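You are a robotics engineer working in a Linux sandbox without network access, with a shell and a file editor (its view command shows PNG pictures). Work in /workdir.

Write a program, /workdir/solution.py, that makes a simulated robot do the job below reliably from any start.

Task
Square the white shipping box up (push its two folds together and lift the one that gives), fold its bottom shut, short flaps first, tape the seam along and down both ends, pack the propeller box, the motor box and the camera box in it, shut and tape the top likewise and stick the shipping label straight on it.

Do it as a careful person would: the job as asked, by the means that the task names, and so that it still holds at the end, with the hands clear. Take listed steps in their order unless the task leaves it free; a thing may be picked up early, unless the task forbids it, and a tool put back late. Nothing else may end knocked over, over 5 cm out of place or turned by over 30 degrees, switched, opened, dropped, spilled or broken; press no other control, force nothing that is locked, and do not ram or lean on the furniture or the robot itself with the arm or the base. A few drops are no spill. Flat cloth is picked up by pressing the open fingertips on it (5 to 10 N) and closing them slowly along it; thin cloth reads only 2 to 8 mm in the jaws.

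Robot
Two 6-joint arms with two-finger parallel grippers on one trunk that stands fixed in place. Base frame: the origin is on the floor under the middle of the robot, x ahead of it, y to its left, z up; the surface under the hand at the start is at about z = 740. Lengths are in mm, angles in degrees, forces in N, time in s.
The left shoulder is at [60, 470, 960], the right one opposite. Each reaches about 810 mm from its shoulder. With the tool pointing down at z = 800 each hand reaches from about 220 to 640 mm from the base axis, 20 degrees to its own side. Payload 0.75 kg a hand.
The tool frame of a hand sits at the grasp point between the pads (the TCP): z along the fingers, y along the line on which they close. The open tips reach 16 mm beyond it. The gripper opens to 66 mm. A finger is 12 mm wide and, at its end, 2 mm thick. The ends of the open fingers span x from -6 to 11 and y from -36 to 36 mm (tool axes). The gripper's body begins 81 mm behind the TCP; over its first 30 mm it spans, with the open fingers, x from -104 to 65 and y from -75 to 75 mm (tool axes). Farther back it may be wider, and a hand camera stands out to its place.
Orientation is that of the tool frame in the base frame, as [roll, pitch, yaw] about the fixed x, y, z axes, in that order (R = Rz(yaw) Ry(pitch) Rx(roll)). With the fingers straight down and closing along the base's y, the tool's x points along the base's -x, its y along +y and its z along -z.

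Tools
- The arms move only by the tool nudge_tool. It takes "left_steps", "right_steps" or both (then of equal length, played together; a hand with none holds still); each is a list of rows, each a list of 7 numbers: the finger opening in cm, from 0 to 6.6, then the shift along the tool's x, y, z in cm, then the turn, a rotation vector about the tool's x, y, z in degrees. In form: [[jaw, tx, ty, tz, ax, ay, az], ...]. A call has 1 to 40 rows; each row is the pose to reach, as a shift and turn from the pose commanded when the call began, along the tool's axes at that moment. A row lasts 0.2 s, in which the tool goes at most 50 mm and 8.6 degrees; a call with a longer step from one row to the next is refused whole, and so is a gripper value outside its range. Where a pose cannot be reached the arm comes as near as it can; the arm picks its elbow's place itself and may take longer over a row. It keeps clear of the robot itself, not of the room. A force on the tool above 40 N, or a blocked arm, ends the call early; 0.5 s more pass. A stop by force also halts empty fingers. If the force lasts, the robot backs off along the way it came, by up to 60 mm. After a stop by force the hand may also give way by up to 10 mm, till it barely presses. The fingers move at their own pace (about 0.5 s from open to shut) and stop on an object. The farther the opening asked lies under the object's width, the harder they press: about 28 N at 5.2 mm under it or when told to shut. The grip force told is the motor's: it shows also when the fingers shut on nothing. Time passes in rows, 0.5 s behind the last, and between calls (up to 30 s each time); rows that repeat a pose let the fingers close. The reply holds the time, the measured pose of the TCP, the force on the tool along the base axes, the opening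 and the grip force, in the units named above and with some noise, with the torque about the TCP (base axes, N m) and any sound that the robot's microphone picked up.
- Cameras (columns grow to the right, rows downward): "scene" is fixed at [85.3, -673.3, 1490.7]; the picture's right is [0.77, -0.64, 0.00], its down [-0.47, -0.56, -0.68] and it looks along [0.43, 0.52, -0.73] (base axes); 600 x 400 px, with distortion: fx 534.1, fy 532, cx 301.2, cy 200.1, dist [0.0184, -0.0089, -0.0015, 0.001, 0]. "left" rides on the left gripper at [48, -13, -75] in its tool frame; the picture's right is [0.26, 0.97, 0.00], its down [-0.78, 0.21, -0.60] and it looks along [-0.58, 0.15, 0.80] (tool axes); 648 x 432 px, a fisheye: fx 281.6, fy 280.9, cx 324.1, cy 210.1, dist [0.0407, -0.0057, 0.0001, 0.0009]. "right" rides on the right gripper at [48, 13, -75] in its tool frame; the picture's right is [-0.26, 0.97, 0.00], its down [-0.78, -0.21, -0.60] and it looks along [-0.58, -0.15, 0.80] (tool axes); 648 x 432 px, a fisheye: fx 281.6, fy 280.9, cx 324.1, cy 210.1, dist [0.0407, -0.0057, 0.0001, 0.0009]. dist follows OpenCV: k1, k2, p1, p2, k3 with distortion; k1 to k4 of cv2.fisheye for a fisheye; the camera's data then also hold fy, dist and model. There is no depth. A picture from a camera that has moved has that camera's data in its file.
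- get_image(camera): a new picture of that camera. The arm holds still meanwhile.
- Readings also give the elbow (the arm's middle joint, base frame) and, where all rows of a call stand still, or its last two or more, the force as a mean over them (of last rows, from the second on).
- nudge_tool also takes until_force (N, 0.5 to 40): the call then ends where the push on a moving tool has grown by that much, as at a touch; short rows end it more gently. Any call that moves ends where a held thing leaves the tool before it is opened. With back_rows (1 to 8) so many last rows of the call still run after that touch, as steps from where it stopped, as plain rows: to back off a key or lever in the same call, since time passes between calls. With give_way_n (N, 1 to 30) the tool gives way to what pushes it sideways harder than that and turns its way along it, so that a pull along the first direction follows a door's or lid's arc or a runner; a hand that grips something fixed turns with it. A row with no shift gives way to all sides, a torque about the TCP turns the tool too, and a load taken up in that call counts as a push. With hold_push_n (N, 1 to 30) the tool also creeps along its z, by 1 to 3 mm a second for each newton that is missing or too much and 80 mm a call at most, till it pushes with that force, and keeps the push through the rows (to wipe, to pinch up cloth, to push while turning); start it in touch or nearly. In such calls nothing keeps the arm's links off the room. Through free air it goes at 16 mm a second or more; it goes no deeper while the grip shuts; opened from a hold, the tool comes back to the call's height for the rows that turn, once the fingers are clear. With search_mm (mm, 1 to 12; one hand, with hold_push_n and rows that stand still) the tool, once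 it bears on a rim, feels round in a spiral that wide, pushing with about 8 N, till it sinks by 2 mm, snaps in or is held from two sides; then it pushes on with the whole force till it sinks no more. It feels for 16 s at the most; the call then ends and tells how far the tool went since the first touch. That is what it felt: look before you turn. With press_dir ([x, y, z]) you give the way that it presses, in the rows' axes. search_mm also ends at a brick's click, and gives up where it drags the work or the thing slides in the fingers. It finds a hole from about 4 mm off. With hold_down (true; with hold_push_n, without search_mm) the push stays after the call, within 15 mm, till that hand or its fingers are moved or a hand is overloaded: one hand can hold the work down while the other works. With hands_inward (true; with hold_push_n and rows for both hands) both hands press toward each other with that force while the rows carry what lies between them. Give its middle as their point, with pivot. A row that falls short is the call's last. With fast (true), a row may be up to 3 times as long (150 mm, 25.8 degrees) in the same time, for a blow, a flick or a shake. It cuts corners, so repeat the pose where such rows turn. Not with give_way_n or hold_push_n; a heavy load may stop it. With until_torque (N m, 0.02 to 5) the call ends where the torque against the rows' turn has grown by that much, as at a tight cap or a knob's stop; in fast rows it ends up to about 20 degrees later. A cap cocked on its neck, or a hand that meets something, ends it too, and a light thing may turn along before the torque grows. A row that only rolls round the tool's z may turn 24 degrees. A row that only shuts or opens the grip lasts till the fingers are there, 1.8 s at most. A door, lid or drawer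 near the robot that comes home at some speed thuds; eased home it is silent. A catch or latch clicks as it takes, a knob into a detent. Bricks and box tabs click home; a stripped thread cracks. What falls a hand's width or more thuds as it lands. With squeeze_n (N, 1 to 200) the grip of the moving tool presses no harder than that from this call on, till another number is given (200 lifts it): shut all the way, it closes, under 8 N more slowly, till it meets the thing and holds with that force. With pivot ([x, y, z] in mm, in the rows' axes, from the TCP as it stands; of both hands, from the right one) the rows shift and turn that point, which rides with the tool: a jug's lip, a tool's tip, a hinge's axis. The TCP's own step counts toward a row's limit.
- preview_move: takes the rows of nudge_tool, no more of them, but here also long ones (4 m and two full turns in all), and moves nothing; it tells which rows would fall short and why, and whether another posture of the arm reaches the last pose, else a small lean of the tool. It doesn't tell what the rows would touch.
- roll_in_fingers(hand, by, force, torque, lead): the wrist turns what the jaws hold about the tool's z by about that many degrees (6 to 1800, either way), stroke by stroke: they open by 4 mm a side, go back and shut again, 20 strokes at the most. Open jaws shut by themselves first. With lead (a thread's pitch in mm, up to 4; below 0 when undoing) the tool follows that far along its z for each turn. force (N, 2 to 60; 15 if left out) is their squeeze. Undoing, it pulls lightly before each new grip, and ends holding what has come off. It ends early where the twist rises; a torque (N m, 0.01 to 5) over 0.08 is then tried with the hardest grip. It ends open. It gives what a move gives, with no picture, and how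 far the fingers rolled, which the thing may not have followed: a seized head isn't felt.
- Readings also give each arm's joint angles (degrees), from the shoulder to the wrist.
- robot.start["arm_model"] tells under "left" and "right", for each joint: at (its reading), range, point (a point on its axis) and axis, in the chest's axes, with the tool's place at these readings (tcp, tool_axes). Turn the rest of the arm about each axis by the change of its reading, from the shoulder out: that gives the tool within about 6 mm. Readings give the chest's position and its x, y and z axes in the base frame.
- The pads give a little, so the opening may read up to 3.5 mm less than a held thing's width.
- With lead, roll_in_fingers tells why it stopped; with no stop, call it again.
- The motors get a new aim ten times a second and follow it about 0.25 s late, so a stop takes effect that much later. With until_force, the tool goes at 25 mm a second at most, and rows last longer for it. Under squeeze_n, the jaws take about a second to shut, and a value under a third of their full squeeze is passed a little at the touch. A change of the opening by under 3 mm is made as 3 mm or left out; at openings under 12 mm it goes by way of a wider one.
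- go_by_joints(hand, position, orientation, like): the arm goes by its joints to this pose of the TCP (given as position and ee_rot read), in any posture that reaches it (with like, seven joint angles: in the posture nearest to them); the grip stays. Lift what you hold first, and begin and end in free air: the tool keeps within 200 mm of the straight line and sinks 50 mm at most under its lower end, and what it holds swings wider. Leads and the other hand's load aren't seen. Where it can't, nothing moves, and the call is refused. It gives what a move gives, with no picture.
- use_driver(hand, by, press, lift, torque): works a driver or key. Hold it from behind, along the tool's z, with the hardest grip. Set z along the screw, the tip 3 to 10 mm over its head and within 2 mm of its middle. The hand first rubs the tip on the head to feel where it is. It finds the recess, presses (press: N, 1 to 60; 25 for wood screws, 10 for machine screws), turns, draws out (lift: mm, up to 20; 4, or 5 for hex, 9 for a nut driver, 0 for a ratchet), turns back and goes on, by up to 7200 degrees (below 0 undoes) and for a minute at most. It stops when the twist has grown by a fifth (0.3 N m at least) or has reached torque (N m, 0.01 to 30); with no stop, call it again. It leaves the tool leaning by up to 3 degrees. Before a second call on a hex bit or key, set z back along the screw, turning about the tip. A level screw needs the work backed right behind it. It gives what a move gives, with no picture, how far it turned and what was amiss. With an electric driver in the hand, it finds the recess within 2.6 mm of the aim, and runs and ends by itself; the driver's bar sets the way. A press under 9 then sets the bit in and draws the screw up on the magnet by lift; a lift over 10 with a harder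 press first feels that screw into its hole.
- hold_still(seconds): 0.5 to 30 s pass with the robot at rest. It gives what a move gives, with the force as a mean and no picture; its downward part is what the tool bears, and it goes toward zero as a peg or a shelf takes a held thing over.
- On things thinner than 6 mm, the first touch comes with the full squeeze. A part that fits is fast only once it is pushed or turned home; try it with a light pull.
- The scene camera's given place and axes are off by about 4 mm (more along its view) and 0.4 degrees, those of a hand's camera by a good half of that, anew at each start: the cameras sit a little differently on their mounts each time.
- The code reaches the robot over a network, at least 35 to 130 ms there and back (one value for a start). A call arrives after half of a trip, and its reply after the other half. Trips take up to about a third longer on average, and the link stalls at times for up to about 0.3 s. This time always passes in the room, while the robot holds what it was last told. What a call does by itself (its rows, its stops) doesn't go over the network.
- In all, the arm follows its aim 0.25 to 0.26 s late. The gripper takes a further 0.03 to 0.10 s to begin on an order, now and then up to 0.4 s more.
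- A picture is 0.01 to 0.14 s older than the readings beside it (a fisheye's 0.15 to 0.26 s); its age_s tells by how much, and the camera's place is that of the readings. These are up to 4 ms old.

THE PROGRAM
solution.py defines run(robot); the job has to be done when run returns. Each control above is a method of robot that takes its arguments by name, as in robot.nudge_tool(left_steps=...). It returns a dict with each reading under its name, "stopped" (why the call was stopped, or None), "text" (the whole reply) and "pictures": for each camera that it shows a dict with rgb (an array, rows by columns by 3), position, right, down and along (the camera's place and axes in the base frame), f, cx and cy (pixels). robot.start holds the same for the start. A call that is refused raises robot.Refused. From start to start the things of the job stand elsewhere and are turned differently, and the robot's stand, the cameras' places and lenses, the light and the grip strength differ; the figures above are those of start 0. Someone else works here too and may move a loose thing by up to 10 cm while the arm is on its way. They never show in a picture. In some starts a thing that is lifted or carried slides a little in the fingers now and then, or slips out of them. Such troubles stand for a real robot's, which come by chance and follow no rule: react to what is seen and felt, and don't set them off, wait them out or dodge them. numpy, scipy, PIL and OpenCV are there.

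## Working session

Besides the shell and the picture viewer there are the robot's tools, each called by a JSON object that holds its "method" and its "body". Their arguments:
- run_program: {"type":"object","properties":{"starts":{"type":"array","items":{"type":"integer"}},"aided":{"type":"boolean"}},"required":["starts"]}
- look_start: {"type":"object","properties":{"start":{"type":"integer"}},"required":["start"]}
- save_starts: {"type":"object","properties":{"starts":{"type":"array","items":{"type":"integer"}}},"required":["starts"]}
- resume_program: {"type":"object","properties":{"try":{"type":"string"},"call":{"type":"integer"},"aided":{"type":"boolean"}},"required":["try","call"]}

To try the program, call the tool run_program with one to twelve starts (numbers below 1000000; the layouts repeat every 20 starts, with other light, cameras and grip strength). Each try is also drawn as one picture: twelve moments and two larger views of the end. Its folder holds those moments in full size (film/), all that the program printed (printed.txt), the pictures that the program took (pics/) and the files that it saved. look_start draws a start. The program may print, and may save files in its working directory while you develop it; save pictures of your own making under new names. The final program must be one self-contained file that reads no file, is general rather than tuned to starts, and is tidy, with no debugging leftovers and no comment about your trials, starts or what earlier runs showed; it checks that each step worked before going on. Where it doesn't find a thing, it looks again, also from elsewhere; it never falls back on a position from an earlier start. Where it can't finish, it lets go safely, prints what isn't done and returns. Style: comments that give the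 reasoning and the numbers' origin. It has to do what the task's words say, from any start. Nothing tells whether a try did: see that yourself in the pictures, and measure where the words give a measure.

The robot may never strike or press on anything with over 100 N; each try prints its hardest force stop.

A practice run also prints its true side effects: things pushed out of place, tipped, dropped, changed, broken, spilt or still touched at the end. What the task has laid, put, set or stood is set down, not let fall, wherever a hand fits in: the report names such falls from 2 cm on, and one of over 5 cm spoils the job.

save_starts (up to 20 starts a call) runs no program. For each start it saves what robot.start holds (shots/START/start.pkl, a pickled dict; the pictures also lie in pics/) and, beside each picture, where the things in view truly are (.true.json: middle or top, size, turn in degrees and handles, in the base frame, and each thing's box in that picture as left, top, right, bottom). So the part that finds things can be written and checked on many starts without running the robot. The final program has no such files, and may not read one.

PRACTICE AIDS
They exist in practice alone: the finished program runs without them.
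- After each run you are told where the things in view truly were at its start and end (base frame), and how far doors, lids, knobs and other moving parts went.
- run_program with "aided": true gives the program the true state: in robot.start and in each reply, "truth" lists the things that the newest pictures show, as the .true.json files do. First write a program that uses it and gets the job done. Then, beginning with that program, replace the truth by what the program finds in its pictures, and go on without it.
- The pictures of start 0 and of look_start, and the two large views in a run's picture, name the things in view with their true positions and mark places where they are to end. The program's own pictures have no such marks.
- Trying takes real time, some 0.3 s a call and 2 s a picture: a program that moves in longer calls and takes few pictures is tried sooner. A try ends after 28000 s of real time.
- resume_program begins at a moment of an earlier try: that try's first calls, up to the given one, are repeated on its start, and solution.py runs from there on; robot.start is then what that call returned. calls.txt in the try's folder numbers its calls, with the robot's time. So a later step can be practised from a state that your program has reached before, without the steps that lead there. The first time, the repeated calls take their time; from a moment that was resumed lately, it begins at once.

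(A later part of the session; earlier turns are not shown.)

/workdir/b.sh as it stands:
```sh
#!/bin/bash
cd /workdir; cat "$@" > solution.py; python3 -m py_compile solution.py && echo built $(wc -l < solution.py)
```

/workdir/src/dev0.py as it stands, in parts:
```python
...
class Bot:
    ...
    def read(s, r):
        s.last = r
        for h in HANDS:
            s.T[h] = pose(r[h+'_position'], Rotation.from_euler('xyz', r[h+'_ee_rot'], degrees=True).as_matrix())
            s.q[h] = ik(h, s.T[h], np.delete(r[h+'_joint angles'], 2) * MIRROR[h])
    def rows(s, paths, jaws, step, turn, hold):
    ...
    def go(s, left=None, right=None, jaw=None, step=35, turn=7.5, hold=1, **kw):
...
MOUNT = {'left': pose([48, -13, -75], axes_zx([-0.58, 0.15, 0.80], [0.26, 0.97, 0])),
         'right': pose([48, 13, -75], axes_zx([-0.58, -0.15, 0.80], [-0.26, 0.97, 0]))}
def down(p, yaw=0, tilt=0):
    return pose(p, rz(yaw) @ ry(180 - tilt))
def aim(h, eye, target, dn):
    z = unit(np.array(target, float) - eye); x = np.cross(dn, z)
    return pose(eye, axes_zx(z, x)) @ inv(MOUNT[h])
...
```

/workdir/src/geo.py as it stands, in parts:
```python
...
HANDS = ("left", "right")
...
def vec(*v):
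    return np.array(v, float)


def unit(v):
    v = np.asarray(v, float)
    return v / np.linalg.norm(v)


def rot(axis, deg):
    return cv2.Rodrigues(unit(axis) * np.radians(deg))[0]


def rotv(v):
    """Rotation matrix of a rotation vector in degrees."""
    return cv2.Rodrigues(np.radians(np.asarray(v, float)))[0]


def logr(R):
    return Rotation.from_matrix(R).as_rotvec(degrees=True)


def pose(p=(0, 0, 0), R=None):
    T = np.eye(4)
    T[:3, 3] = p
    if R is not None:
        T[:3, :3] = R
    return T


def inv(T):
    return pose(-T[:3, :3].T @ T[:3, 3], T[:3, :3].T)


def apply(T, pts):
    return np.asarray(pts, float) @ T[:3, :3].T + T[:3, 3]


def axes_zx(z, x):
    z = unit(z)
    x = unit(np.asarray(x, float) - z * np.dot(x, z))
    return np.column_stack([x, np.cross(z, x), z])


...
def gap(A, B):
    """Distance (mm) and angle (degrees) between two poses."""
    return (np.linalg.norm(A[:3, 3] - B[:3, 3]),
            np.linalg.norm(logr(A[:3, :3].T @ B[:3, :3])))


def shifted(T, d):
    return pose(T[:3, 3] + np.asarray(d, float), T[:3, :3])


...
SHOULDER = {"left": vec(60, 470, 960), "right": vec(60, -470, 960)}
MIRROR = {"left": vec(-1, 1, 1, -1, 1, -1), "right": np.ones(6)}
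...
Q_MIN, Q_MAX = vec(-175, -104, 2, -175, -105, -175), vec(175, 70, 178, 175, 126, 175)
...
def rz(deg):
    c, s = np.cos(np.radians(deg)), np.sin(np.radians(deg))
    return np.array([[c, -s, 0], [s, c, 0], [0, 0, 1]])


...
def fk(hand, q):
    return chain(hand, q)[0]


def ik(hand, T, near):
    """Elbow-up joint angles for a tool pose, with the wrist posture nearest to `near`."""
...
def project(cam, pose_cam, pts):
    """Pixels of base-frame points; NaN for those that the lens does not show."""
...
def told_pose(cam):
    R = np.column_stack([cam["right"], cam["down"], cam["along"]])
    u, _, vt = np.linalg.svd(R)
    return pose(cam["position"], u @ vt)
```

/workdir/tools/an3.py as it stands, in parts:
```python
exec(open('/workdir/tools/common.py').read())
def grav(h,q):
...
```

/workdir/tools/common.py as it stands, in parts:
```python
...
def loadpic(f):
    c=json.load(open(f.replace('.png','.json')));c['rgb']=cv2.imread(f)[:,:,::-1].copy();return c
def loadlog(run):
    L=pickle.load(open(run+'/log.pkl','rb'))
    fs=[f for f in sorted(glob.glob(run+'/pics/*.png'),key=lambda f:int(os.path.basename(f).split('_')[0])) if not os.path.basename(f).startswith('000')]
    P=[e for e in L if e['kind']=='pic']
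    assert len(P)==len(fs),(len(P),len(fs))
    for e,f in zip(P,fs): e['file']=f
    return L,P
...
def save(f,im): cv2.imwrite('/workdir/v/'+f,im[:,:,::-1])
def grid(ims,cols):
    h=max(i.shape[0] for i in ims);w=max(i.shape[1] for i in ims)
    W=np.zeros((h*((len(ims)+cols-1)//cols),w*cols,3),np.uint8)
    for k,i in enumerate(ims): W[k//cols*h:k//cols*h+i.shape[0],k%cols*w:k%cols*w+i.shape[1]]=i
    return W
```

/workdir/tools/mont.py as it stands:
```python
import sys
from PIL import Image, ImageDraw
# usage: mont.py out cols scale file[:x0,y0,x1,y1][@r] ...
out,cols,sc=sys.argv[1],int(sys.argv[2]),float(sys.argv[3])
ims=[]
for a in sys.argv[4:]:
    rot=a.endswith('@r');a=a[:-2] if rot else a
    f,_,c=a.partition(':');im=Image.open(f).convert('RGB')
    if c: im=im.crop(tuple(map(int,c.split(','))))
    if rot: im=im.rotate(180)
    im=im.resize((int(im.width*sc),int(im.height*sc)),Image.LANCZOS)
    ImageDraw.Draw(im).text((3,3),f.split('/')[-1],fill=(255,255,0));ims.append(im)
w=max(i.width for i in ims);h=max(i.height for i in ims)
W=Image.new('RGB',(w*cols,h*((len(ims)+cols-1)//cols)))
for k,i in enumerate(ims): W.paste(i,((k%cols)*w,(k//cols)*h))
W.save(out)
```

```bash
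cd /workdir && cat > tools/an5.py <<'EOF'
exec(open('/workdir/tools/common.py').read())
out={}
for s in (10,13):
  A=pickle.load(open(f'runs/004_start{s}/true.pkl','rb'));out[s]={}
  for h in HANDS:
    E=[e for e in A if e['cam']==h and e['fit'][1]>120 and e['fit'][0]<0.45]
    def model(v,q):
        S=pose(SHOULDER[h]);return S@pose(v[6:9],rotv(v[9:12]))@inv(S)@fk(h,q+v[:6])@pose(v[12:15],rotv(v[15:18]))
    M=pose([48,0,-75])
    def res(v):
        r=[]
        for e in E:
            T=model(v,e['q'][h])@M;U=e['true']@M;r.append(np.r_[(T[:3,3]-U[:3,3])/1.5,logr(T[:3,:3]@U[:3,:3].T)/0.25])
        return np.r_[np.ravel(r),v/np.r_[1,1,1,3,3,3,5,5,5,.6,.6,.6,1,1,1,.15,.15,.15]]
    v=least_squares(res,np.zeros(18),loss='soft_l1').x;out[s][h]=v.round(2).tolist()
open('src/cal_known.py','w').write('KNOWN='+repr(out)+'\n');print(out)
EOF
python3 tools/an5.py
cat > src/dev1.py <<'EOF'
class Dev(Bot):
    """Poses given to move() are true ones."""
    def __init__(s, robot, cal):
        super().__init__(robot); s.cal = {h: np.array(cal[h]) for h in HANDS}
        s.bias = {h: np.zeros(6) for h in HANDS}
        s.goal = {h: s.true(h) for h in HANDS}
    def base(s, h):
        v = s.cal[h]; S = pose(SHOULDER[h]); return S @ pose(v[6:9], rotv(v[9:12])) @ inv(S)
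    def true(s, h): return s.base(h) @ fk(h, s.q[h] + s.cal[h][:6])
    def qof(s, h, T, near=None):
        near = s.q[h] if near is None else near
        return ik(h, inv(s.base(h)) @ T, near + s.cal[h][:6]) - s.cal[h][:6]
    def move(s, left=None, right=None, step=35, turn=7, keep=False, **kw):
        paths = {h: (p if isinstance(p, list) else [p]) for h, p in zip(HANDS, (left, right)) if p is not None}
        keepcmd = s.cmd; s.cmd = s.goal; P = s.rows(paths, None, step, turn, 0); s.cmd = keepcmd
        C = {}
        for h in P:
            q = s.q[h]; C[h] = []
            if not keep: s.bias[h] = np.zeros(6)
            for T in P[h]:
                q2 = s.qof(h, T, q)
                if (q2 < Q_MIN).any() or (q2 > Q_MAX).any() or np.abs(q2-q).max() > 30 or gap(s.base(h) @ fk(h, q2+s.cal[h][:6]), T)[0] > 1: print('WARN', s.n, h, q.round(), q2.round(), T[:3, 3])
                q = q2; C[h].append(fk(h, q + s.bias[h]))
            s.goal[h] = P[h][-1]
        r = s.go(step=49, turn=8.5, **C, **kw)
        if r['stopped']:
            for h in P: s.goal[h] = s.true(h); s.bias[h] = np.zeros(6)
        return r
    def settle(s, *hands, tol=1.2, n=5):
        for i in range(n):
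            bad = [h for h in hands if gap(s.true(h), s.goal[h])[0] > tol or gap(s.true(h), s.goal[h])[1] > 0.7]
            if not bad: break
            for h in bad: s.bias[h] = s.bias[h] + 0.8 * (s.qof(h, s.goal[h]) - s.q[h])
            s.move(**{h: s.goal[h] for h in bad}, keep=True, hold=0)
    def grip(s, h, j, **kw):
        return s.go(**{h: s.cmd[h]}, jaw={h: j}, hold=2, **kw)
    def joints(s, h, T, near):
        q = s.qof(h, T, np.array(near, float)); C = fk(h, q)
        r = s.r.go_by_joints(hand=h, position=C[:3, 3].tolist(), orientation=Rotation.from_matrix(C[:3, :3]).as_euler('xyz', degrees=True).tolist(), like=np.insert(q*MIRROR[h], 2, 0).tolist())
        s.n += 1; s.read(r); s.cmd[h] = C; s.goal[h] = T; s.bias[h] = np.zeros(6)
        print('joints', h, q.round(), s.q[h].round(), r['stopped'])
    def look(s, c):
        p = super().look(c); T = told_pose(p)
        if c != 'scene':
            v = s.cal[c]; T = s.true(c) @ pose(v[12:15], rotv(v[15:18])) @ inv(s.T[c]) @ T
        s.log[-1]['camT'] = T; s.log[-1]['true'] = {h: s.true(h) for h in HANDS}; p['T'] = T
        return p
    def say(s, h, tag=''):
        r = s.last; T = s.true(h)
        print(s.n, tag, 't', r['t'], h, 'p', T[:3, 3].round(1), 'err', (T[:3, 3]-s.goal[h][:3, 3]).round(1), logr(T[:3,:3]@s.goal[h][:3,:3].T).round(1), 'F', r.get(h+'_mean force', r[h+'_force']), 'M', r[h+'_moment'], 'gap', r[h+'_finger_gap'], r[h+'_grip_force'])
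    def box(s, tag=''):
        t = s.truth
        b = t.get('box', {})
        print(s.n, tag, 'BOX', b.get('centre'), b.get('yaw'), 'tilt', b.get('tilt'), 'in', t.get('box inside',{}).get('top'), {''.join(w[:2] for w in k.split()[1:3]): v['now'] for k, v in sorted(t.items()) if 'now' in v})
EOF
cat > src/e2.py <<'EOF'
def run(robot):
    b = Dev(robot, KNOWN[10])
    def view(h, eye, tgt, dn=-Z, off=-14):
        P = aim(h, np.array(eye,float), tgt, dn)
        P = pose(eye, (P @ MOUNT[h])[:3, :3] @ rot(X, off)) @ inv(MOUNT[h])
        print(P[:3,3].round(), P[:3,2].round(2))
        up = shifted(b.goal[h], [0,0,max(0,960-b.goal[h][2,3])])
        b.move(**{h: [up, shifted(P, [0,0,max(0,960-P[2,3])]), P]}); b.look(h)
    view('right', [400,-560,1000], [420,-566,770], X)
    view('right', [500,-560,930], [530,-556,770], X)
    view('right', [500,-420,910], [540,-560,770], -Y)
    view('right', [540,-690,910], [540,-560,770], Y)
    view('right', [330,-480,920], [350,-590,770], -Y)
    view('right', [620,-500,930], [540,-560,770], vec(-.5,-1,0))
    b.move(right=down([400,-450,1000]))
    view('left', [470,85,970], [500,85,815], X)
    view('left', [450,230,920], [490,85,800], -Y)
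    b.save()
EOF
./b.sh src/geo.py src/dev0.py src/cal_known.py src/dev1.py src/e2.py
```

```text
{10: {'left': [1.48, -0.93, 0.52, -5.41, -1.37, -1.73, -1.31, 2.44, 2.26, 0.38, 0.74, 0.34, -0.36, 0.58, 2.04, 0.23, -0.19, -0.0], 'right': [-0.1, -0.53, 0.58, -0.49, 0.91, 2.24, 5.32, -2.91, -2.2, 0.58, 0.62, -0.04, -0.13, 0.38, 1.26, 0.29, -0.15, 0.0]}, 13: {'left': [-0.83, 0.07, -0.43, 4.2, -1.63, -0.97, -6.58, -4.97, 6.95, 0.69, 0.7, -0.25, -1.99, 1.99, 0.52, -0.04, -0.22, -0.0], 'right': [0.25, 0.57, -0.35, -1.09, -1.91, -0.5, -8.14, -2.83, -2.45, 0.61, 0.27, 0.09, 1.21, 0.53, 0.54, -0.05, 0.01, -0.0]}}
built 309
```

{"method": "run_program", "body": {"starts": [10], "aided": true}}

```text
start 10: the program ran to its end; ended at 28 s after 17 calls; force stops 0; side effects: none; picture: runs/005_start10/film.png
truly, at the start (base frame, mm): white shipping box middle [383.0, -180.0, 742.0], turned -90.0 degrees; propeller box middle [393.0, 55.0, 755.0], turned -88.0 degrees; white shipping box inside top [338.0, -180.0, 818.0], turned -90.0 degrees; motor box middle [300.0, 5.0, 760.0], turned -86.0 degrees; camera box middle [284.0, 125.0, 757.0], turned -41.0 degrees; shipping label middle [515.0, 85.0, 815.0], turned -90.0 degrees; white shipping box back wall middle [383.0, -330.0, 751.0], turned to 178.0 degrees (shut 90.0, open 0.0); white shipping box back bottom flap middle [294.0, -330.0, 751.0], turned to 0.0 degrees (shut 90.0, open 0.0); white shipping box back top flap middle [472.0, -330.0, 751.0], turned to 0.0 degrees (shut 90.0, open 0.0); white shipping box left wall middle [383.0, -145.0, 748.0], turned to 2.0 degrees (shut 90.0, open 0.0); white shipping box front bottom flap middle [294.0, -180.0, 742.0], turned to 0.0 degrees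 (shut 90.0, open 0.0); white shipping box front top flap middle [472.0, -180.0, 742.0], turned to 0.0 degrees (shut 90.0, open 0.0); white shipping box left bottom flap middle [298.0, -145.0, 748.0], turned to 0.0 degrees (shut 90.0, open 0.0); white shipping box left top flap middle [468.0, -145.0, 748.0], turned to 0.0 degrees (shut 90.0, open 0.0); blue tape gun middle [419.0, -566.0, 769.0], turned 10.0 degrees; label feeder middle [541.0, 85.0, 777.0], turned -90.0 degrees
truly, at the end (base frame, mm): white shipping box middle [383.0, -180.0, 742.0], turned -90.0 degrees; propeller box middle [393.0, 55.0, 755.0], turned -88.0 degrees; white shipping box inside top [338.0, -180.0, 818.0], turned -90.0 degrees; motor box middle [300.0, 5.0, 760.0], turned -86.0 degrees; camera box middle [284.0, 125.0, 757.0], turned -41.0 degrees; shipping label middle [515.0, 85.0, 815.0], turned -90.0 degrees; label feeder middle [541.0, 85.0, 777.0], turned -90.0 degrees; blue tape gun middle [419.0, -566.0, 769.0], turned 10.0 degrees; white shipping box left top flap middle [468.0, -145.0, 748.0], turned to 0.0 degrees (shut 90.0, open 0.0); white shipping box left wall middle [383.0, -145.0, 748.0], turned to 2.0 degrees (shut 90.0, open 0.0); green clip-in battery middle [380.0, 447.0, 754.0], turned -90.0 degrees; white shipping box front top flap middle [472.0, -180.0, 742.0], turned to 0.0 degrees (shut 90.0, open 0.0); white shipping box left bottom flap middle [298.0, -145.0, 748.0], turned to 0.0 degrees (shut 90.0, open 0.0); red trainer propeller middle [531.0, 500.0, 750.0], turned 0.0 degrees; white shipping box right top flap middle [468.0, -365.0, 744.0], turned to -0.0 degrees (shut 90.0, open 0.0); white shipping box front bottom flap middle [294.0, -180.0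, 742.0], turned to 0.0 degrees (shut 90.0, open 0.0)
truly, parts that move: white shipping box back wall turns from 90 (shut) to 0 (open) degrees: 178 at the start, 178 to 178 on the way, 178 at the end; white shipping box back bottom flap turns from 90 (shut) to 0 (open) degrees: 0 at the start, 0 to 0 on the way, 0 at the end; white shipping box back top flap turns from 90 (shut) to 0 (open) degrees: 0 at the start, 0 to 0 on the way, 0 at the end; white shipping box left wall turns from 90 (shut) to 0 (open) degrees: 2 at the start, 2 to 2 on the way, 2 at the end; white shipping box front bottom flap turns from 90 (shut) to 0 (open) degrees: 0 at the start, 0 to 0 on the way, 0 at the end; white shipping box front top flap turns from 90 (shut) to 0 (open) degrees: 0 at the start, 0 to 0 on the way, 0 at the end; white shipping box left bottom flap turns from 90 (shut) to 0 (open) degrees: 0 at the start, 0 to 0 on the way, 0 at the end; white shipping box left top flap turns from 90 (shut) to 0 (open) degrees: 0 at the start, 0 to 0 on the way, 0 at the end
7.  45. 439.] [ -6.  -5. 139. -20.  38. 443.] [ 337.55286687 -545.52567631  858.78447953]
call 9 STOP None ['right hand out of reach, approached as far as the arm can: row 4 (row 4: joint 6 at its end (1 is at the shoulder); short by 6.0 mm and 8.0 degrees)']
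[ 577. -542.  863.] [-0.29  0.04 -0.96]
WARN 10 right [-10.  36.  35.  -1. 121. 175.] [ -6. -10. 136. -17.  45.  79.] [ 337.55286687 -545.52567631  892.52298635]
WARN 10 right [ -7.  37.  53.  -2. 101.  88.] [ -7.  60.  11.  -0. 124.  91.] [ 577.3107857  -541.99340898  960.        ]
call 11 STOP None ['right hand out of reach, approached as far as the arm can: row 1 (row 1: joint 5, 6 at its end (1 is at the shoulder); short by 20.0 mm and 0.0 degrees)']
WARN 12 right [-10.  39.  28.  -1. 124. 175.] [-7. 48. 51. -1. 95. 85.] [ 565.49006666 -535.86051505  871.97205663]
call 13 STOP None ['right hand out of reach, approached as far as the arm can: row 1 (row 1: joint 5, 6 at its end (1 is at the shoulder); short by 14.0 mm and 6.0 degrees)']
[503.  86. 886.] [-0.21  0.   -0.98]
WARN 13 left [-47.  47.  29.  -2. 111. -37.] [-44.  58.  11.  -3. 119. -34.] [446.75421698  82.68299207 986.33349496]
WARN 13 left [-44.  58.  11.  -3. 119. -34.] [-42.  60.  11.  -3. 118. -29.] [474.99415577  84.14342531 973.16674748]
WARN 13 left [-42.  60.  11.  -3. 118. -29.] [-40.  62.  11.  -2. 118. -25.] [503.23409456  85.60385854 960.        ]
WARN 13 left [-40.  62.  11.  -2. 118. -25.] [-40.  64.  11.  -2. 116. -25.] [503.23409456  85.60385854 935.45835388]
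WARN 13 left [-40.  64.  11.  -2. 116. -25.] [-40.  66.  11.  -2. 114. -24.] [503.23409456  85.60385854 910.91670777]
WARN 13 left [-40.  66.  11.  -2. 114. -24.] [-40.  68.  11.  -2. 112. -24.] [503.23409456  85.60385854 886.37506165]
[465. 152. 877.] [ 0.29 -0.44 -0.85]
WARN 15 left [-40.  65.  16.  -2. 109. -24.] [-40.  66.  11.  -2. 114. -24.] [503.23409456  85.60385854 910.91670777]
WARN 15 left [-40.  66.  11.  -2. 114. -24.] [-40.  64.  11.  -2. 116. -25.] [503.23409456  85.60385854 935.45835388]
WARN 15 left [-40.  64.  11.  -2. 116. -25.] [-40.  62.  11.  -2. 118. -25.] [503.23409456  85.60385854 960.        ]
WARN 15 left [-40.  62.  11.  -2. 118. -25.] [-41.  61.  11.  -0. 116. -18.] [500.68277144  90.05489124 960.        ]
WARN 15 left [-41.  61.  11.  -0. 116. -18.] [-41.  61.  11.   2. 114. -12.] [498.13144832  94.50592393 960.        ]
WARN 15 left [-41.  61.  11.   2. 114. -12.] [-42.  60.  11.   3. 112.  -5.] [495.5801252   98.95695663 960.        ]
```

```bash
cd /workdir && python3 tools/mont.py v/a.png 3 1.0 $(ls runs/005_start10/pics/*.png | grep -v /000)
```

```text
(no output)
```

View /workdir/v/a.png

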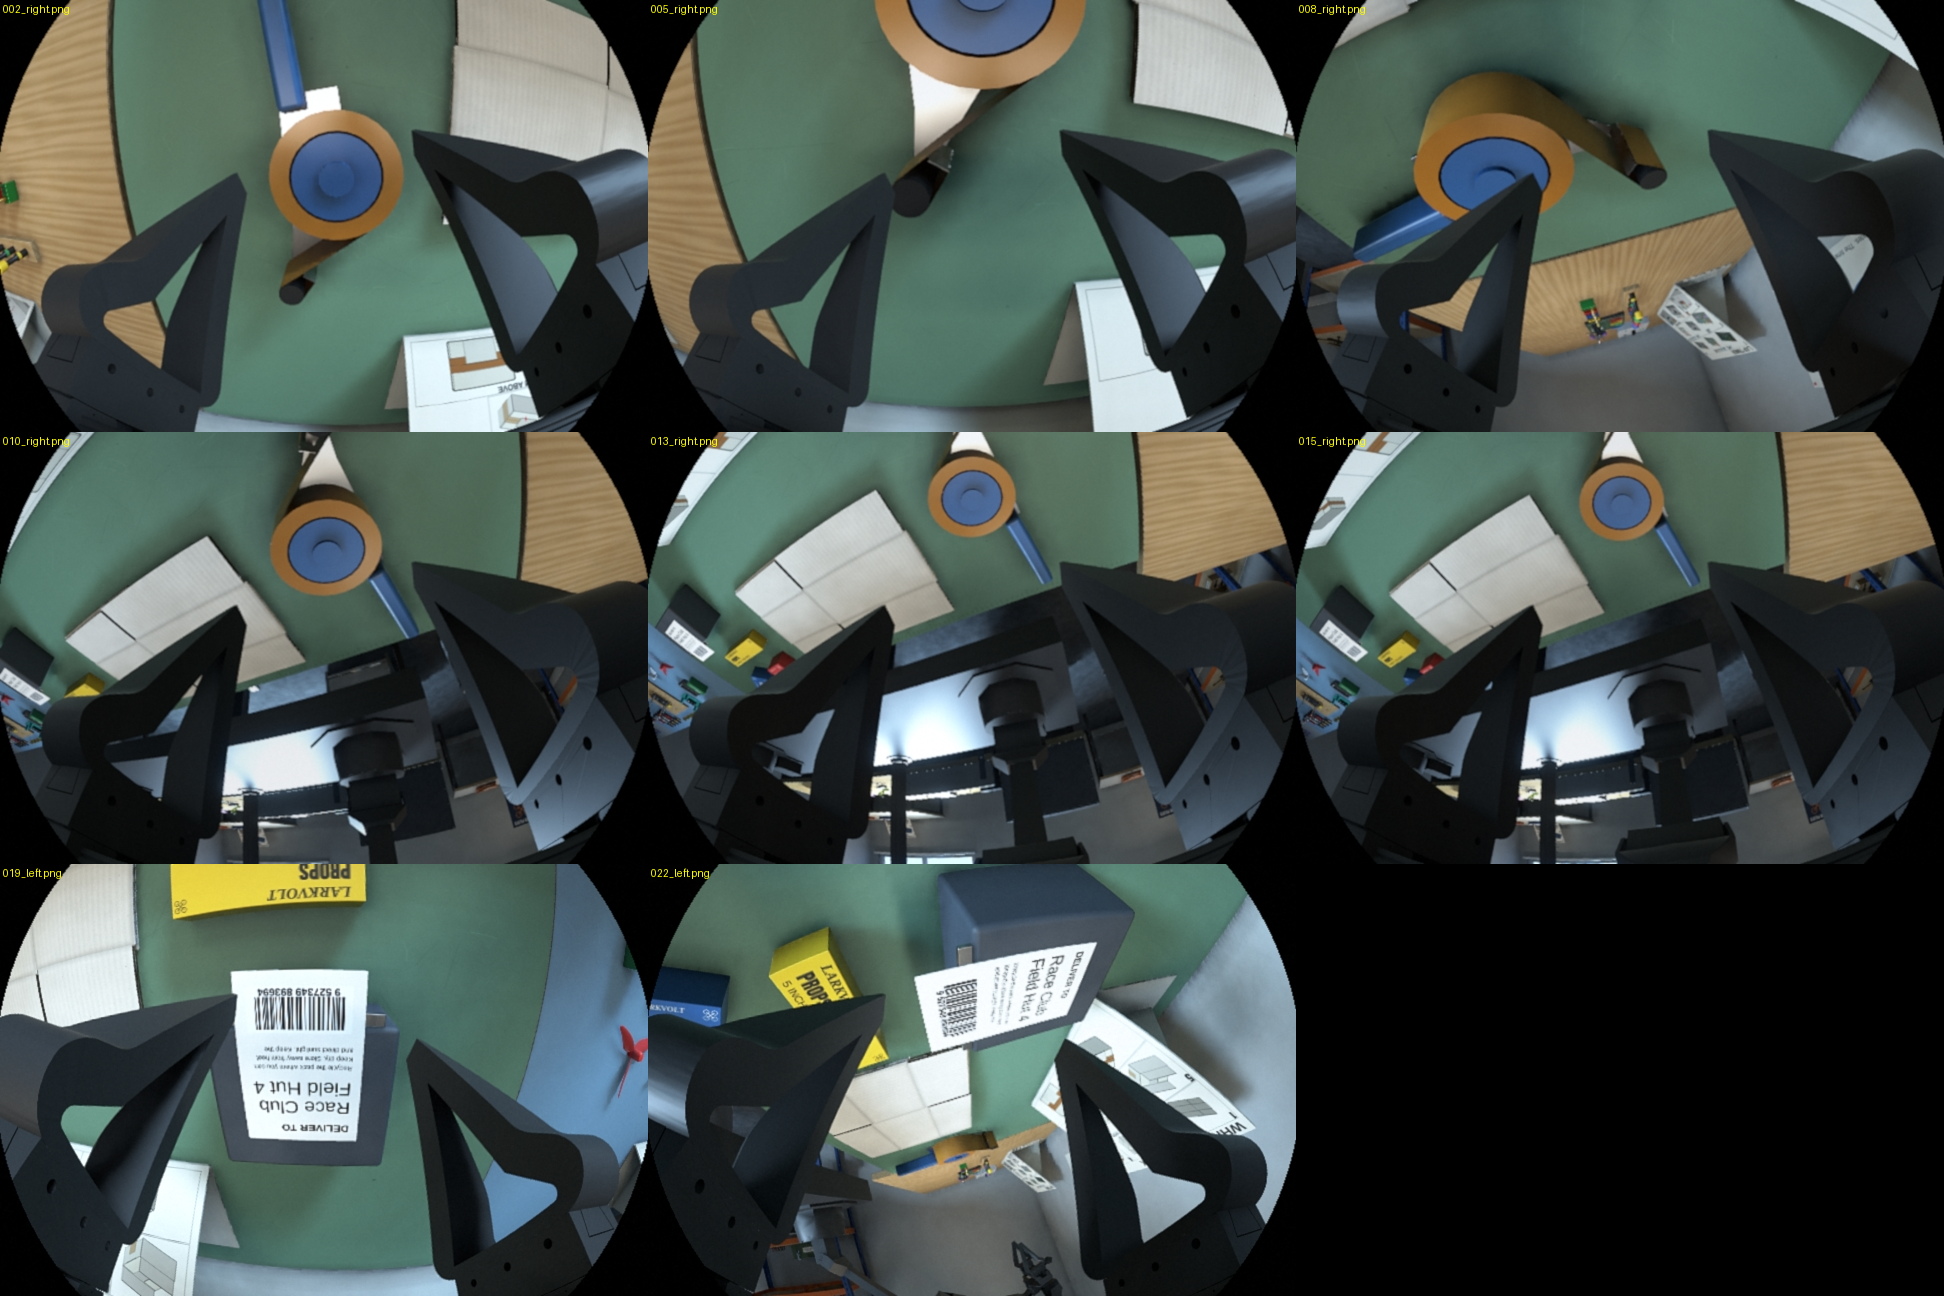

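```bash
cd /workdir && cat > tools/an6.py <<'EOF'
exec(open('/workdir/tools/common.py').read())
L,P=loadlog('runs/005_start10')
G=pose([419,-566,740],rz(10))
def ortho2(c,T,z,x0=-170,x1=170,y0=-80,y1=80,s=2.5,gain=1.3):
    xs=np.arange(x0,x1,1/s);ys=np.arange(y1,y0,-1/s);gx,gy=np.meshgrid(xs,ys)
    p=project(c,T,apply(G,np.column_stack([gx.ravel(),gy.ravel(),np.full(gx.size,z)]))).astype(np.float32)
    im=cv2.remap(c['rgb'],p[:,0].reshape(gx.shape),p[:,1].reshape(gx.shape),cv2.INTER_CUBIC)
    im=(255*(im/255.)**0.7).astype(np.uint8)
    for x in range(x0//20*20+20,x1,20):
        cv2.putText(im,str(x),(int((x-x0)*s)-8,10),0,0.33,(255,255,0))
        for y in range(y0//20*20+20,y1,20): cv2.circle(im,(int((x-x0)*s),int((y1-y)*s)),1,(255,0,255),-1)
    for y in range(y0//20*20+20,y1,20): cv2.putText(im,str(y),(0,int((y1-y)*s)+3),0,0.33,(255,255,0))
    return im
ims=[]
for i,z in((0,54),(0,2),(1,54),(1,2),(3,54),(3,40)):
    ims.append(ortho2(loadpic(P[i]['file']),P[i]['camT'],z))
c=loadpic(P[2]['file']);ims.append(cv2.resize((255*(c['rgb'][90:210,240:400]/255.)**0.55).astype(np.uint8),None,fx=3.3,fy=3.3,interpolation=cv2.INTER_CUBIC))
c=loadpic(P[1]['file']);ims.append(cv2.resize((255*(c['rgb'][100:220,220:380]/255.)**0.55).astype(np.uint8),None,fx=3.3,fy=3.3,interpolation=cv2.INTER_CUBIC))
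save('a.png',grid(ims,2))
for e in P:print(apply(inv(G),e['camT'][:3,3]))
EOF
python3 tools/an6.py
```

```text
[-18.28  11.45 263.56]
[ 84.43 -10.24 193.47]
[106.26 129.23 177.19]
[165.08 -55.23 280.59]
[157.13 -43.55 383.67]
[160.8  -44.66 397.43]
[144.94 652.92 230.8 ]
[170.42 772.7  185.13]
```

View /workdir/v/a.png

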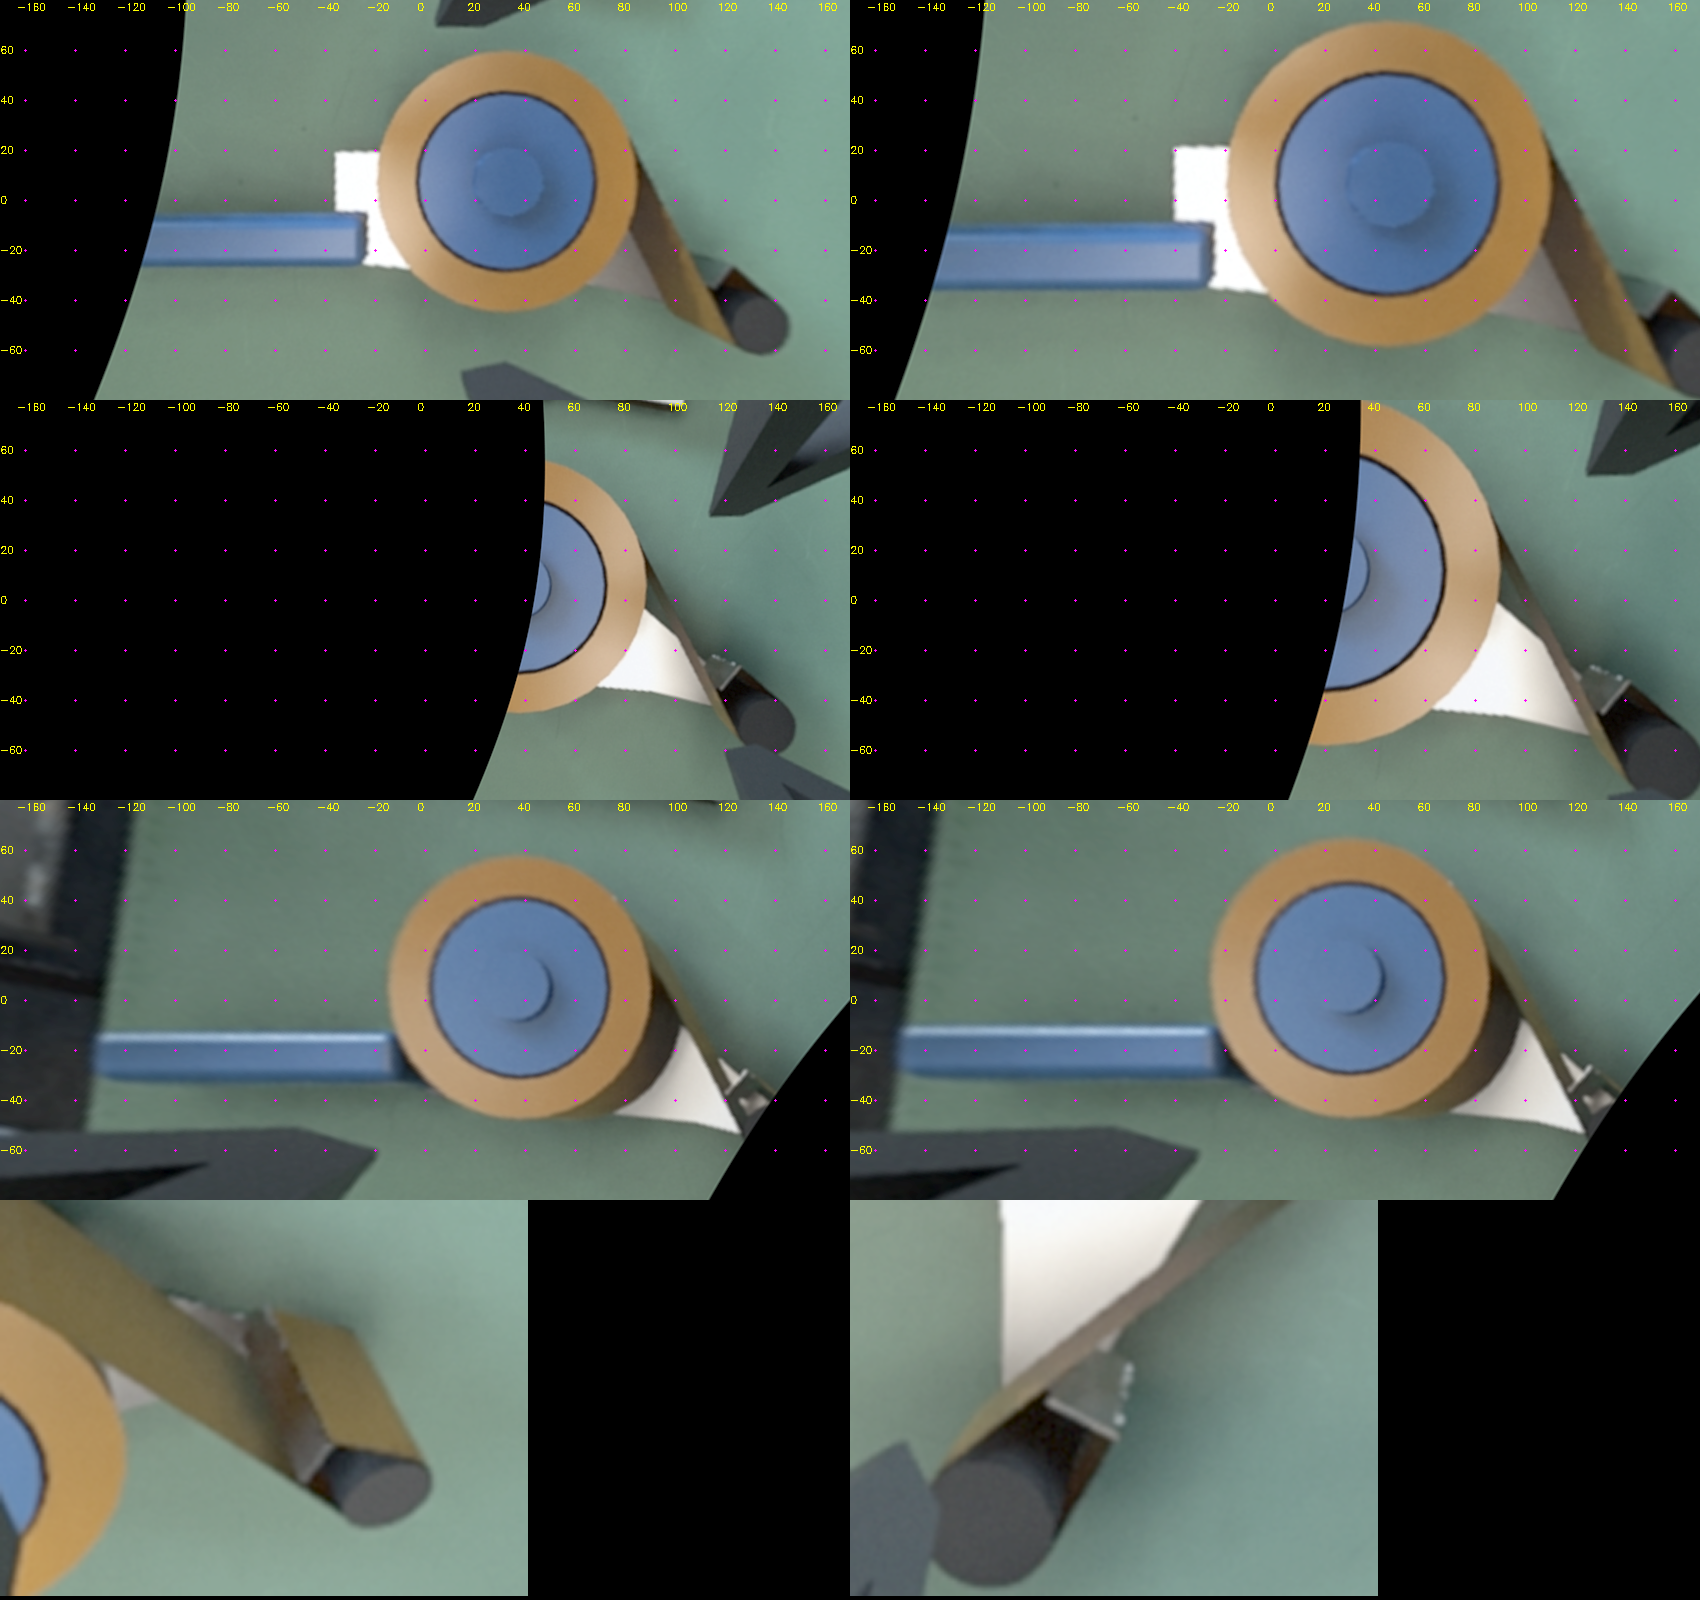

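```bash
cd /workdir
sed -i "s/print('WARN', s.n, h, q.round(), q2.round(), T\[:3, 3\])/warn = warn or ('WARN', s.n, h, q.round(), q2.round(), T[:3, 3].round())/; s/^        C = {}$/        C = {}; warn = None/; s/^        r = s.go(step=49, turn=8.5, \*\*C, \*\*kw)/        if warn: print(*warn)\n&/" src/dev1.py
cat >> src/dev1.py <<'EOF'
def tool(p, z, x): return pose(p, axes_zx(z, x))
def tip(p, z, x): return pose(np.asarray(p,float) - 16*unit(z), axes_zx(z, x))
def lean(az, t): return rz(az) @ vec(np.sin(np.radians(t)), 0, -np.cos(np.radians(t)))
EOF
cat > src/e3.py <<'EOF'
def run(robot):
    b = Dev(robot, KNOWN[10])
    # gripper photos
    R0 = down([350,-100,950], 0)
    b.move(right=R0, jaw={'right':0})
    for yaw in (0, 90):
        b.move(right=down([350,-100,950], yaw)); b.settle('right')
        P = aim('left', vec(350,100,1000), [350,-100,1000], Z); P = pose([350,110,1020], (P @ MOUNT['left'])[:3, :3] @ rot(X, -15)) @ inv(MOUNT['left'])
        b.move(left=P); b.look('left')
    b.move(left=down([330,150,950]), right=down([383,-460,900]), jaw={'right':6.6})
    zl, zr = lean(-90, 30), lean(90, 30)
    L = lambda y, z: tip([383, y, z], zl, Y)
    Rr = lambda y, z: tip([383, y, z], zr, -Y)
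    b.move(left=[L(-55, 860), L(-58, 755)], right=[Rr(-455, 860), Rr(-452, 755)], step=25); b.settle('left','right')
    b.move(left=L(-60, 745), right=Rr(-450, 745), step=5, keep=True); b.settle('left','right'); b.say('left'); b.say('right')
    b.look('scene'); b.look('right'); b.box()
    b.move(left=L(-68, 745), right=Rr(-435, 745), step=3, keep=True); b.say('left'); b.say('right'); b.look('right'); b.box()
    for a in (8, 20, 45, 70, 90, 110):
        r = 140 if a < 30 else 125
        b.move(right=Rr(-290 - r*np.cos(np.radians(a)), 743 + r*np.sin(np.radians(a))), step=8, keep=True); b.say('left'); b.say('right'); b.look('scene'); b.box(a)
    b.move(right=Rr(-340, 900), step=8); b.look('scene'); b.box('rel')
    robot.hold_still(seconds=10); b.look('scene'); b.box('rel10')
    b.save()
EOF
./b.sh src/geo.py src/dev0.py src/cal_known.py src/dev1.py src/e3.py
```

```text
built 318
```

{"method": "run_program", "body": {"starts": [10], "aided": true}}

```text
start 10: the program ran to its end; ended at 57 s after 40 calls; force stops 3, the hardest at 48 N; side effects: none; picture: runs/006_start10/film.png
truly, at the start (base frame, mm): white shipping box middle [383.0, -180.0, 742.0], turned -90.0 degrees; propeller box middle [393.0, 55.0, 755.0], turned -88.0 degrees; white shipping box inside top [338.0, -180.0, 818.0], turned -90.0 degrees; motor box middle [300.0, 5.0, 760.0], turned -86.0 degrees; camera box middle [284.0, 125.0, 757.0], turned -41.0 degrees; shipping label middle [515.0, 85.0, 815.0], turned -90.0 degrees; white shipping box back wall middle [383.0, -330.0, 751.0], turned to 178.0 degrees (shut 90.0, open 0.0); white shipping box back bottom flap middle [294.0, -330.0, 751.0], turned to 0.0 degrees (shut 90.0, open 0.0); white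 shipping box back top flap middle [472.0, -330.0, 751.0], turned to 0.0 degrees (shut 90.0, open 0.0); white shipping box left wall middle [383.0, -145.0, 748.0], turned to 2.0 degrees (shut 90.0, open 0.0); white shipping box front bottom flap middle [294.0, -180.0, 742.0], turned to 0.0 degrees (shut 90.0, open 0.0); white shipping box front top flap middle [472.0, -180.0, 742.0], turned to 0.0 degrees (shut 90.0, open 0.0); white shipping box left bottom flap middle [298.0, -145.0, 748.0], turned to 0.0 degrees (shut 90.0, open 0.0); white shipping box left top flap middle [468.0, -145.0, 748.0], turned to 0.0 degrees (shut 90.0, open 0.0); blue tape gun middle [419.0, -566.0, 769.0], turned 10.0 degrees; label feeder middle [541.0, 85.0, 777.0], turned -90.0 degrees
truly, at the end (base frame, mm): white shipping box middle [384.0, -169.0, 742.0], turned -92.0 degrees; propeller box middle [393.0, 55.0, 755.0], turned -88.0 degrees; white shipping box inside top [339.0, -167.0, 818.0], turned -92.0 degrees; motor box middle [299.0, 6.0, 760.0], turned -85.0 degrees; camera box middle [284.0, 125.0, 757.0], turned -41.0 degrees; shipping label middle [515.0, 85.0, 815.0], turned -90.0 degrees; white shipping box left wall middle [385.0, -128.0, 772.0], turned to 20.6 degrees (shut 90.0, open 0.0); white shipping box left top flap middle [470.0, -131.0, 772.0], turned to 0.0 degrees (shut 90.0, open 0.0); white shipping box back wall middle [379.0, -309.0, 798.0], turned to 159.4 degrees (shut 90.0, open 0.0); white shipping box left bottom flap middle [300.0, -125.0, 772.0], turned to 0.0 degrees (shut 90.0, open 0.0); white shipping box right wall middle [378.0, -350.0, 768.0], turned to 20.6 degrees (shut 90.0, open 0.0); white shipping box back top flap middle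 [468.0, -312.0, 798.0], turned to -0.0 degrees (shut 90.0, open 0.0); white shipping box back bottom flap middle [290.0, -306.0, 798.0], turned to -0.0 degrees (shut 90.0, open 0.0); white shipping box front top flap middle [473.0, -171.0, 742.0], turned to 0.3 degrees (shut 90.0, open 0.0); white shipping box front bottom flap middle [295.0, -166.0, 742.0], turned to 0.2 degrees (shut 90.0, open 0.0); white shipping box right top flap middle [463.0, -352.0, 768.0], turned to -0.0 degrees (shut 90.0, open 0.0)
truly, parts that move: white shipping box back wall turns from 90 (shut) to 0 (open) degrees: 178 at the start, 111.9 to 178 on the way, 159.4 at the end; white shipping box back bottom flap turns from 90 (shut) to 0 (open) degrees: 0 at the start, 0 to 0 on the way, -0 at the end; white shipping box back top flap turns from 90 (shut) to 0 (open) degrees: 0 at the start, 0 to 0 on the way, -0 at the end; white shipping box left wall turns from 90 (shut) to 0 (open) degrees: 2 at the start, 2 to 68.1 on the way, 20.6 at the end; white shipping box front bottom flap turns from 90 (shut) to 0 (open) degrees: 0 at the start, 0 to 0.2 on the way, 0.2 at the end; white shipping box front top flap turns from 90 (shut) to 0 (open) degrees: 0 at the start, 0 to 0.3 on the way, 0.3 at the end; white shipping box left bottom flap turns from 90 (shut) to 0 (open) degrees: 0 at the start, 0 to 0 on the way, 0 at the end; white shipping box left top flap turns from 90 (shut) to 0 (open) degrees: 0 at the start, 0 to 0 on the way, 0 at the end
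9 0.1
31  t 40.7 right p [ 388.6 -396.   864.2] err [0. 0. 0.] [0. 0. 0.] F [-0.4, -2.4, 3.3] M [0.08, 0.15, 0.09] gap 65.9 0.1
32 70 BOX [385.0, -169.0, 744.0] -90.0 tilt 1 in [341.0, -169.0, 821.0] {'babo': 0.0, 'bato': 0.0, 'bawa': 133.8, 'frto': 0.2, 'lebo': 0.0, 'leto': 0.0, 'lewa': 46.2, 'ribo': -0.0, 'rito': -0.0, 'riwa': 46.2}
call 33 STOP stopped in row 8 (right hand): the force on the tool passed its limit at 44 N (the readings are from after the stop); the commanded pose is now the measured one ['stops so far: 3, the hardest at 44 N', 'stopped in row 8 (right hand): the force on the tool passed its limit at 44 N (the readings are from after the stop); the commanded pose is now the measured one']
33  t 42.9 left p [392.3 -46.1 757.7] err [ 9.3 13.9 -1.1] [ 1.3  0.3 -0.2] F [1.9, -1.1, 3.3] M [0.09, 0.23, -0.18] gap 65.9 0.0
33  t 42.9 right p [ 393.7 -372.2  882.2] err [0. 0. 0.] [0. 0. 0.] F [-1.9, 0.1, 2.1] M [0.01, -0.04, -0.08] gap 65.9 0.1
34 90 BOX [385.0, -167.0, 743.0] -91.0 tilt 1 in [341.0, -168.0, 821.0] {'bato': 0.0, 'bawa': 122.1, 'frbo': 0.2, 'frto': 0.2, 'lebo': 0.0, 'leto': 0.0, 'lewa': 57.9, 'ribo': -0.0, 'rito': -0.0, 'riwa': 57.9}
call 35 STOP stopped in row 7 (right hand): the force on the tool passed its limit at 48 N (the readings are from after the stop); the commanded pose is now the measured one ['stops so far: 4, the hardest at 48 N', 'stopped in row 7 (right hand): the force on the tool passed its limit at 48 N (the readings are from after the stop); the commanded pose is now the measured one']
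35  t 44.9 left p [393.2 -45.5 757.5] err [10.2 14.5 -1.3] [ 1.3  0.4 -0.3] F [3.1, -3.3, 2.3] M [0.14, 0.25, -0.16] gap 65.9 0.1
35  t 44.9 right p [ 400.6 -349.3  895.9] err [0. 0. 0.] [0. 0. 0.] F [4.4, -0.7, 1.9] M [0.1, 0.18, 0.06] gap 65.9 0.1
36 110 BOX [386.0, -167.0, 744.0] -90.0 tilt 1 in [342.0, -167.0, 821.0] {'bato': 0.0, 'bawa': 112.1, 'frbo': 0.2, 'frto': 0.2, 'lebo': 0.0, 'leto': 0.0, 'lewa': 67.9, 'ribo': -0.0, 'rito': -0.0, 'riwa': 67.9}
call 37 STOP None ['stops so far: 4, the hardest at 48 N']
38 rel BOX [384.0, -169.0, 742.0] -92.0 tilt 0 in [339.0, -167.0, 818.0] {'babo': -0.0, 'bato': -0.0, 'bawa': 159.4, 'frbo': 0.2, 'frto': 0.3, 'lebo': 0.0, 'leto': 0.0, 'lewa': 20.6, 'ribo': -0.0, 'riwa': 20.6}
39 rel10 BOX [384.0, -169.0, 742.0] -92.0 tilt 0 in [339.0, -167.0, 818.0] {'babo': -0.0, 'bato': -0.0, 'bawa': 159.4, 'frbo': 0.2, 'frto': 0.3, 'lebo': 0.0, 'leto': 0.0, 'lewa': 20.6, 'rito': -0.0, 'riwa': 20.6}
```

```bash
cd /workdir && cat > tools/pr.sh <<'EOF'
#!/bin/bash
# latest run's print, compact
R=$(ls -d /workdir/runs/*_start* | tail -1); cut -c1-${1:-230} $R/printed.txt
EOF
chmod +x tools/pr.sh; tools/pr.sh | head -24; P=runs/006_start10/pics; F=($(ls $P/*.png | grep -v /000)); python3 tools/mont.py v/a.png 3 1.0 ${F[0]} ${F[1]} ${F[3]} ${F[4]} ${F[5]} ${F[7]} ${F[8]} ${F[10]} ${F[11]}
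```

```text
call 7 STOP stopped in row 1 (right hand): the arm was blocked (hand on the other arm); the commanded pose is now the measured one ['stops so far: 1', 'stopped in row 1 (right hand): the arm was blocked (hand on the other arm); th
call 8 STOP None ['stops so far: 1']
call 10 STOP None ['stops so far: 1']
call 11 STOP None ['stops so far: 1']
call 12 STOP None ['stops so far: 1']
call 13 STOP None ['stops so far: 1']
call 14 STOP None ['stops so far: 1']
call 15 STOP None ['stops so far: 1']
call 16 STOP None ['stops so far: 1']
call 17 STOP None ['stops so far: 1']
call 18 STOP None ['stops so far: 1']
call 19 STOP None ['stops so far: 1']
call 20 STOP None ['stops so far: 1']
20  t 31.1 left p [381.9 -51.9 757.9] err [-1.1  0.1 -1. ] [0.1 0.4 0.2] F [-2.4, 4.1, 4.4] M [-0.27, -0.12, 0.22] gap 65.9 0.1
20  t 31.1 right p [ 384.  -459.2  758.4] err [ 1.  -1.2 -0.5] [ 0.   0.1 -0.5] F [1.4, 0.1, 2.9] M [-0.37, -0.27, 0.08] gap 65.9 0.0
22  BOX None None tilt None in [338.0, -180.0, 818.0] {'babo': 0.0, 'bato': 0.0, 'bawa': 178.0, 'frbo': 0.0, 'lebo': 0.0, 'leto': 0.0, 'lewa': 2.0, 'ribo': -0.0, 'rito': -0.0, 'riwa': 2.0}
call 23 STOP None ['stops so far: 1']
23  t 33.3 left p [382.6 -55.1 758.1] err [-0.4  4.9 -0.7] [ 0.6  0.2 -0.5] F [-9.7, 15.3, 4.4] M [-0.2, -0.17, 0.09] gap 65.9 0.1
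23  t 33.3 right p [ 382.9 -448.3  756.6] err [-0.1 -5.3 -2.3] [-0.1  0.4 -0.8] F [5.4, -5.2, 1.5] M [0.1, 0.18, 0.24] gap 65.9 0.0
24  BOX None None tilt None in [339.0, -175.0, 819.0] {'babo': 0.0, 'bato': 0.0, 'bawa': 178.0, 'frbo': 0.0, 'lebo': 0.0, 'leto': 0.0, 'lewa': 2.0, 'ribo': -0.0, 'rito': -0.0, 'riwa': 2.0}
call 25 STOP None ['stops so far: 1']
25  t 34.8 left p [384.7 -53.2 758. ] err [ 1.7  6.8 -0.9] [ 0.8  0.2 -0.4] F [-8.0, 16.2, 5.4] M [-0.19, -0.11, 0.03] gap 65.9 0.1
25  t 34.8 right p [ 381.1 -445.9  767. ] err [-1.9 -9.3 -9.3] [-0.5  1.  -1. ] F [8.0, -8.0, -7.1] M [-0.26, -0.17, 0.0] gap 65.9 0.1
26 8 BOX None None tilt None in [339.0, -171.0, 822.0] {'bato': 0.0, 'bawa': 178.0, 'frbo': 0.0, 'frto': 0.0, 'lebo': 0.0, 'leto': 0.0, 'lewa': 2.0, 'ribo': -0.0, 'rito': -0.0, 'riwa': 2.0}
```

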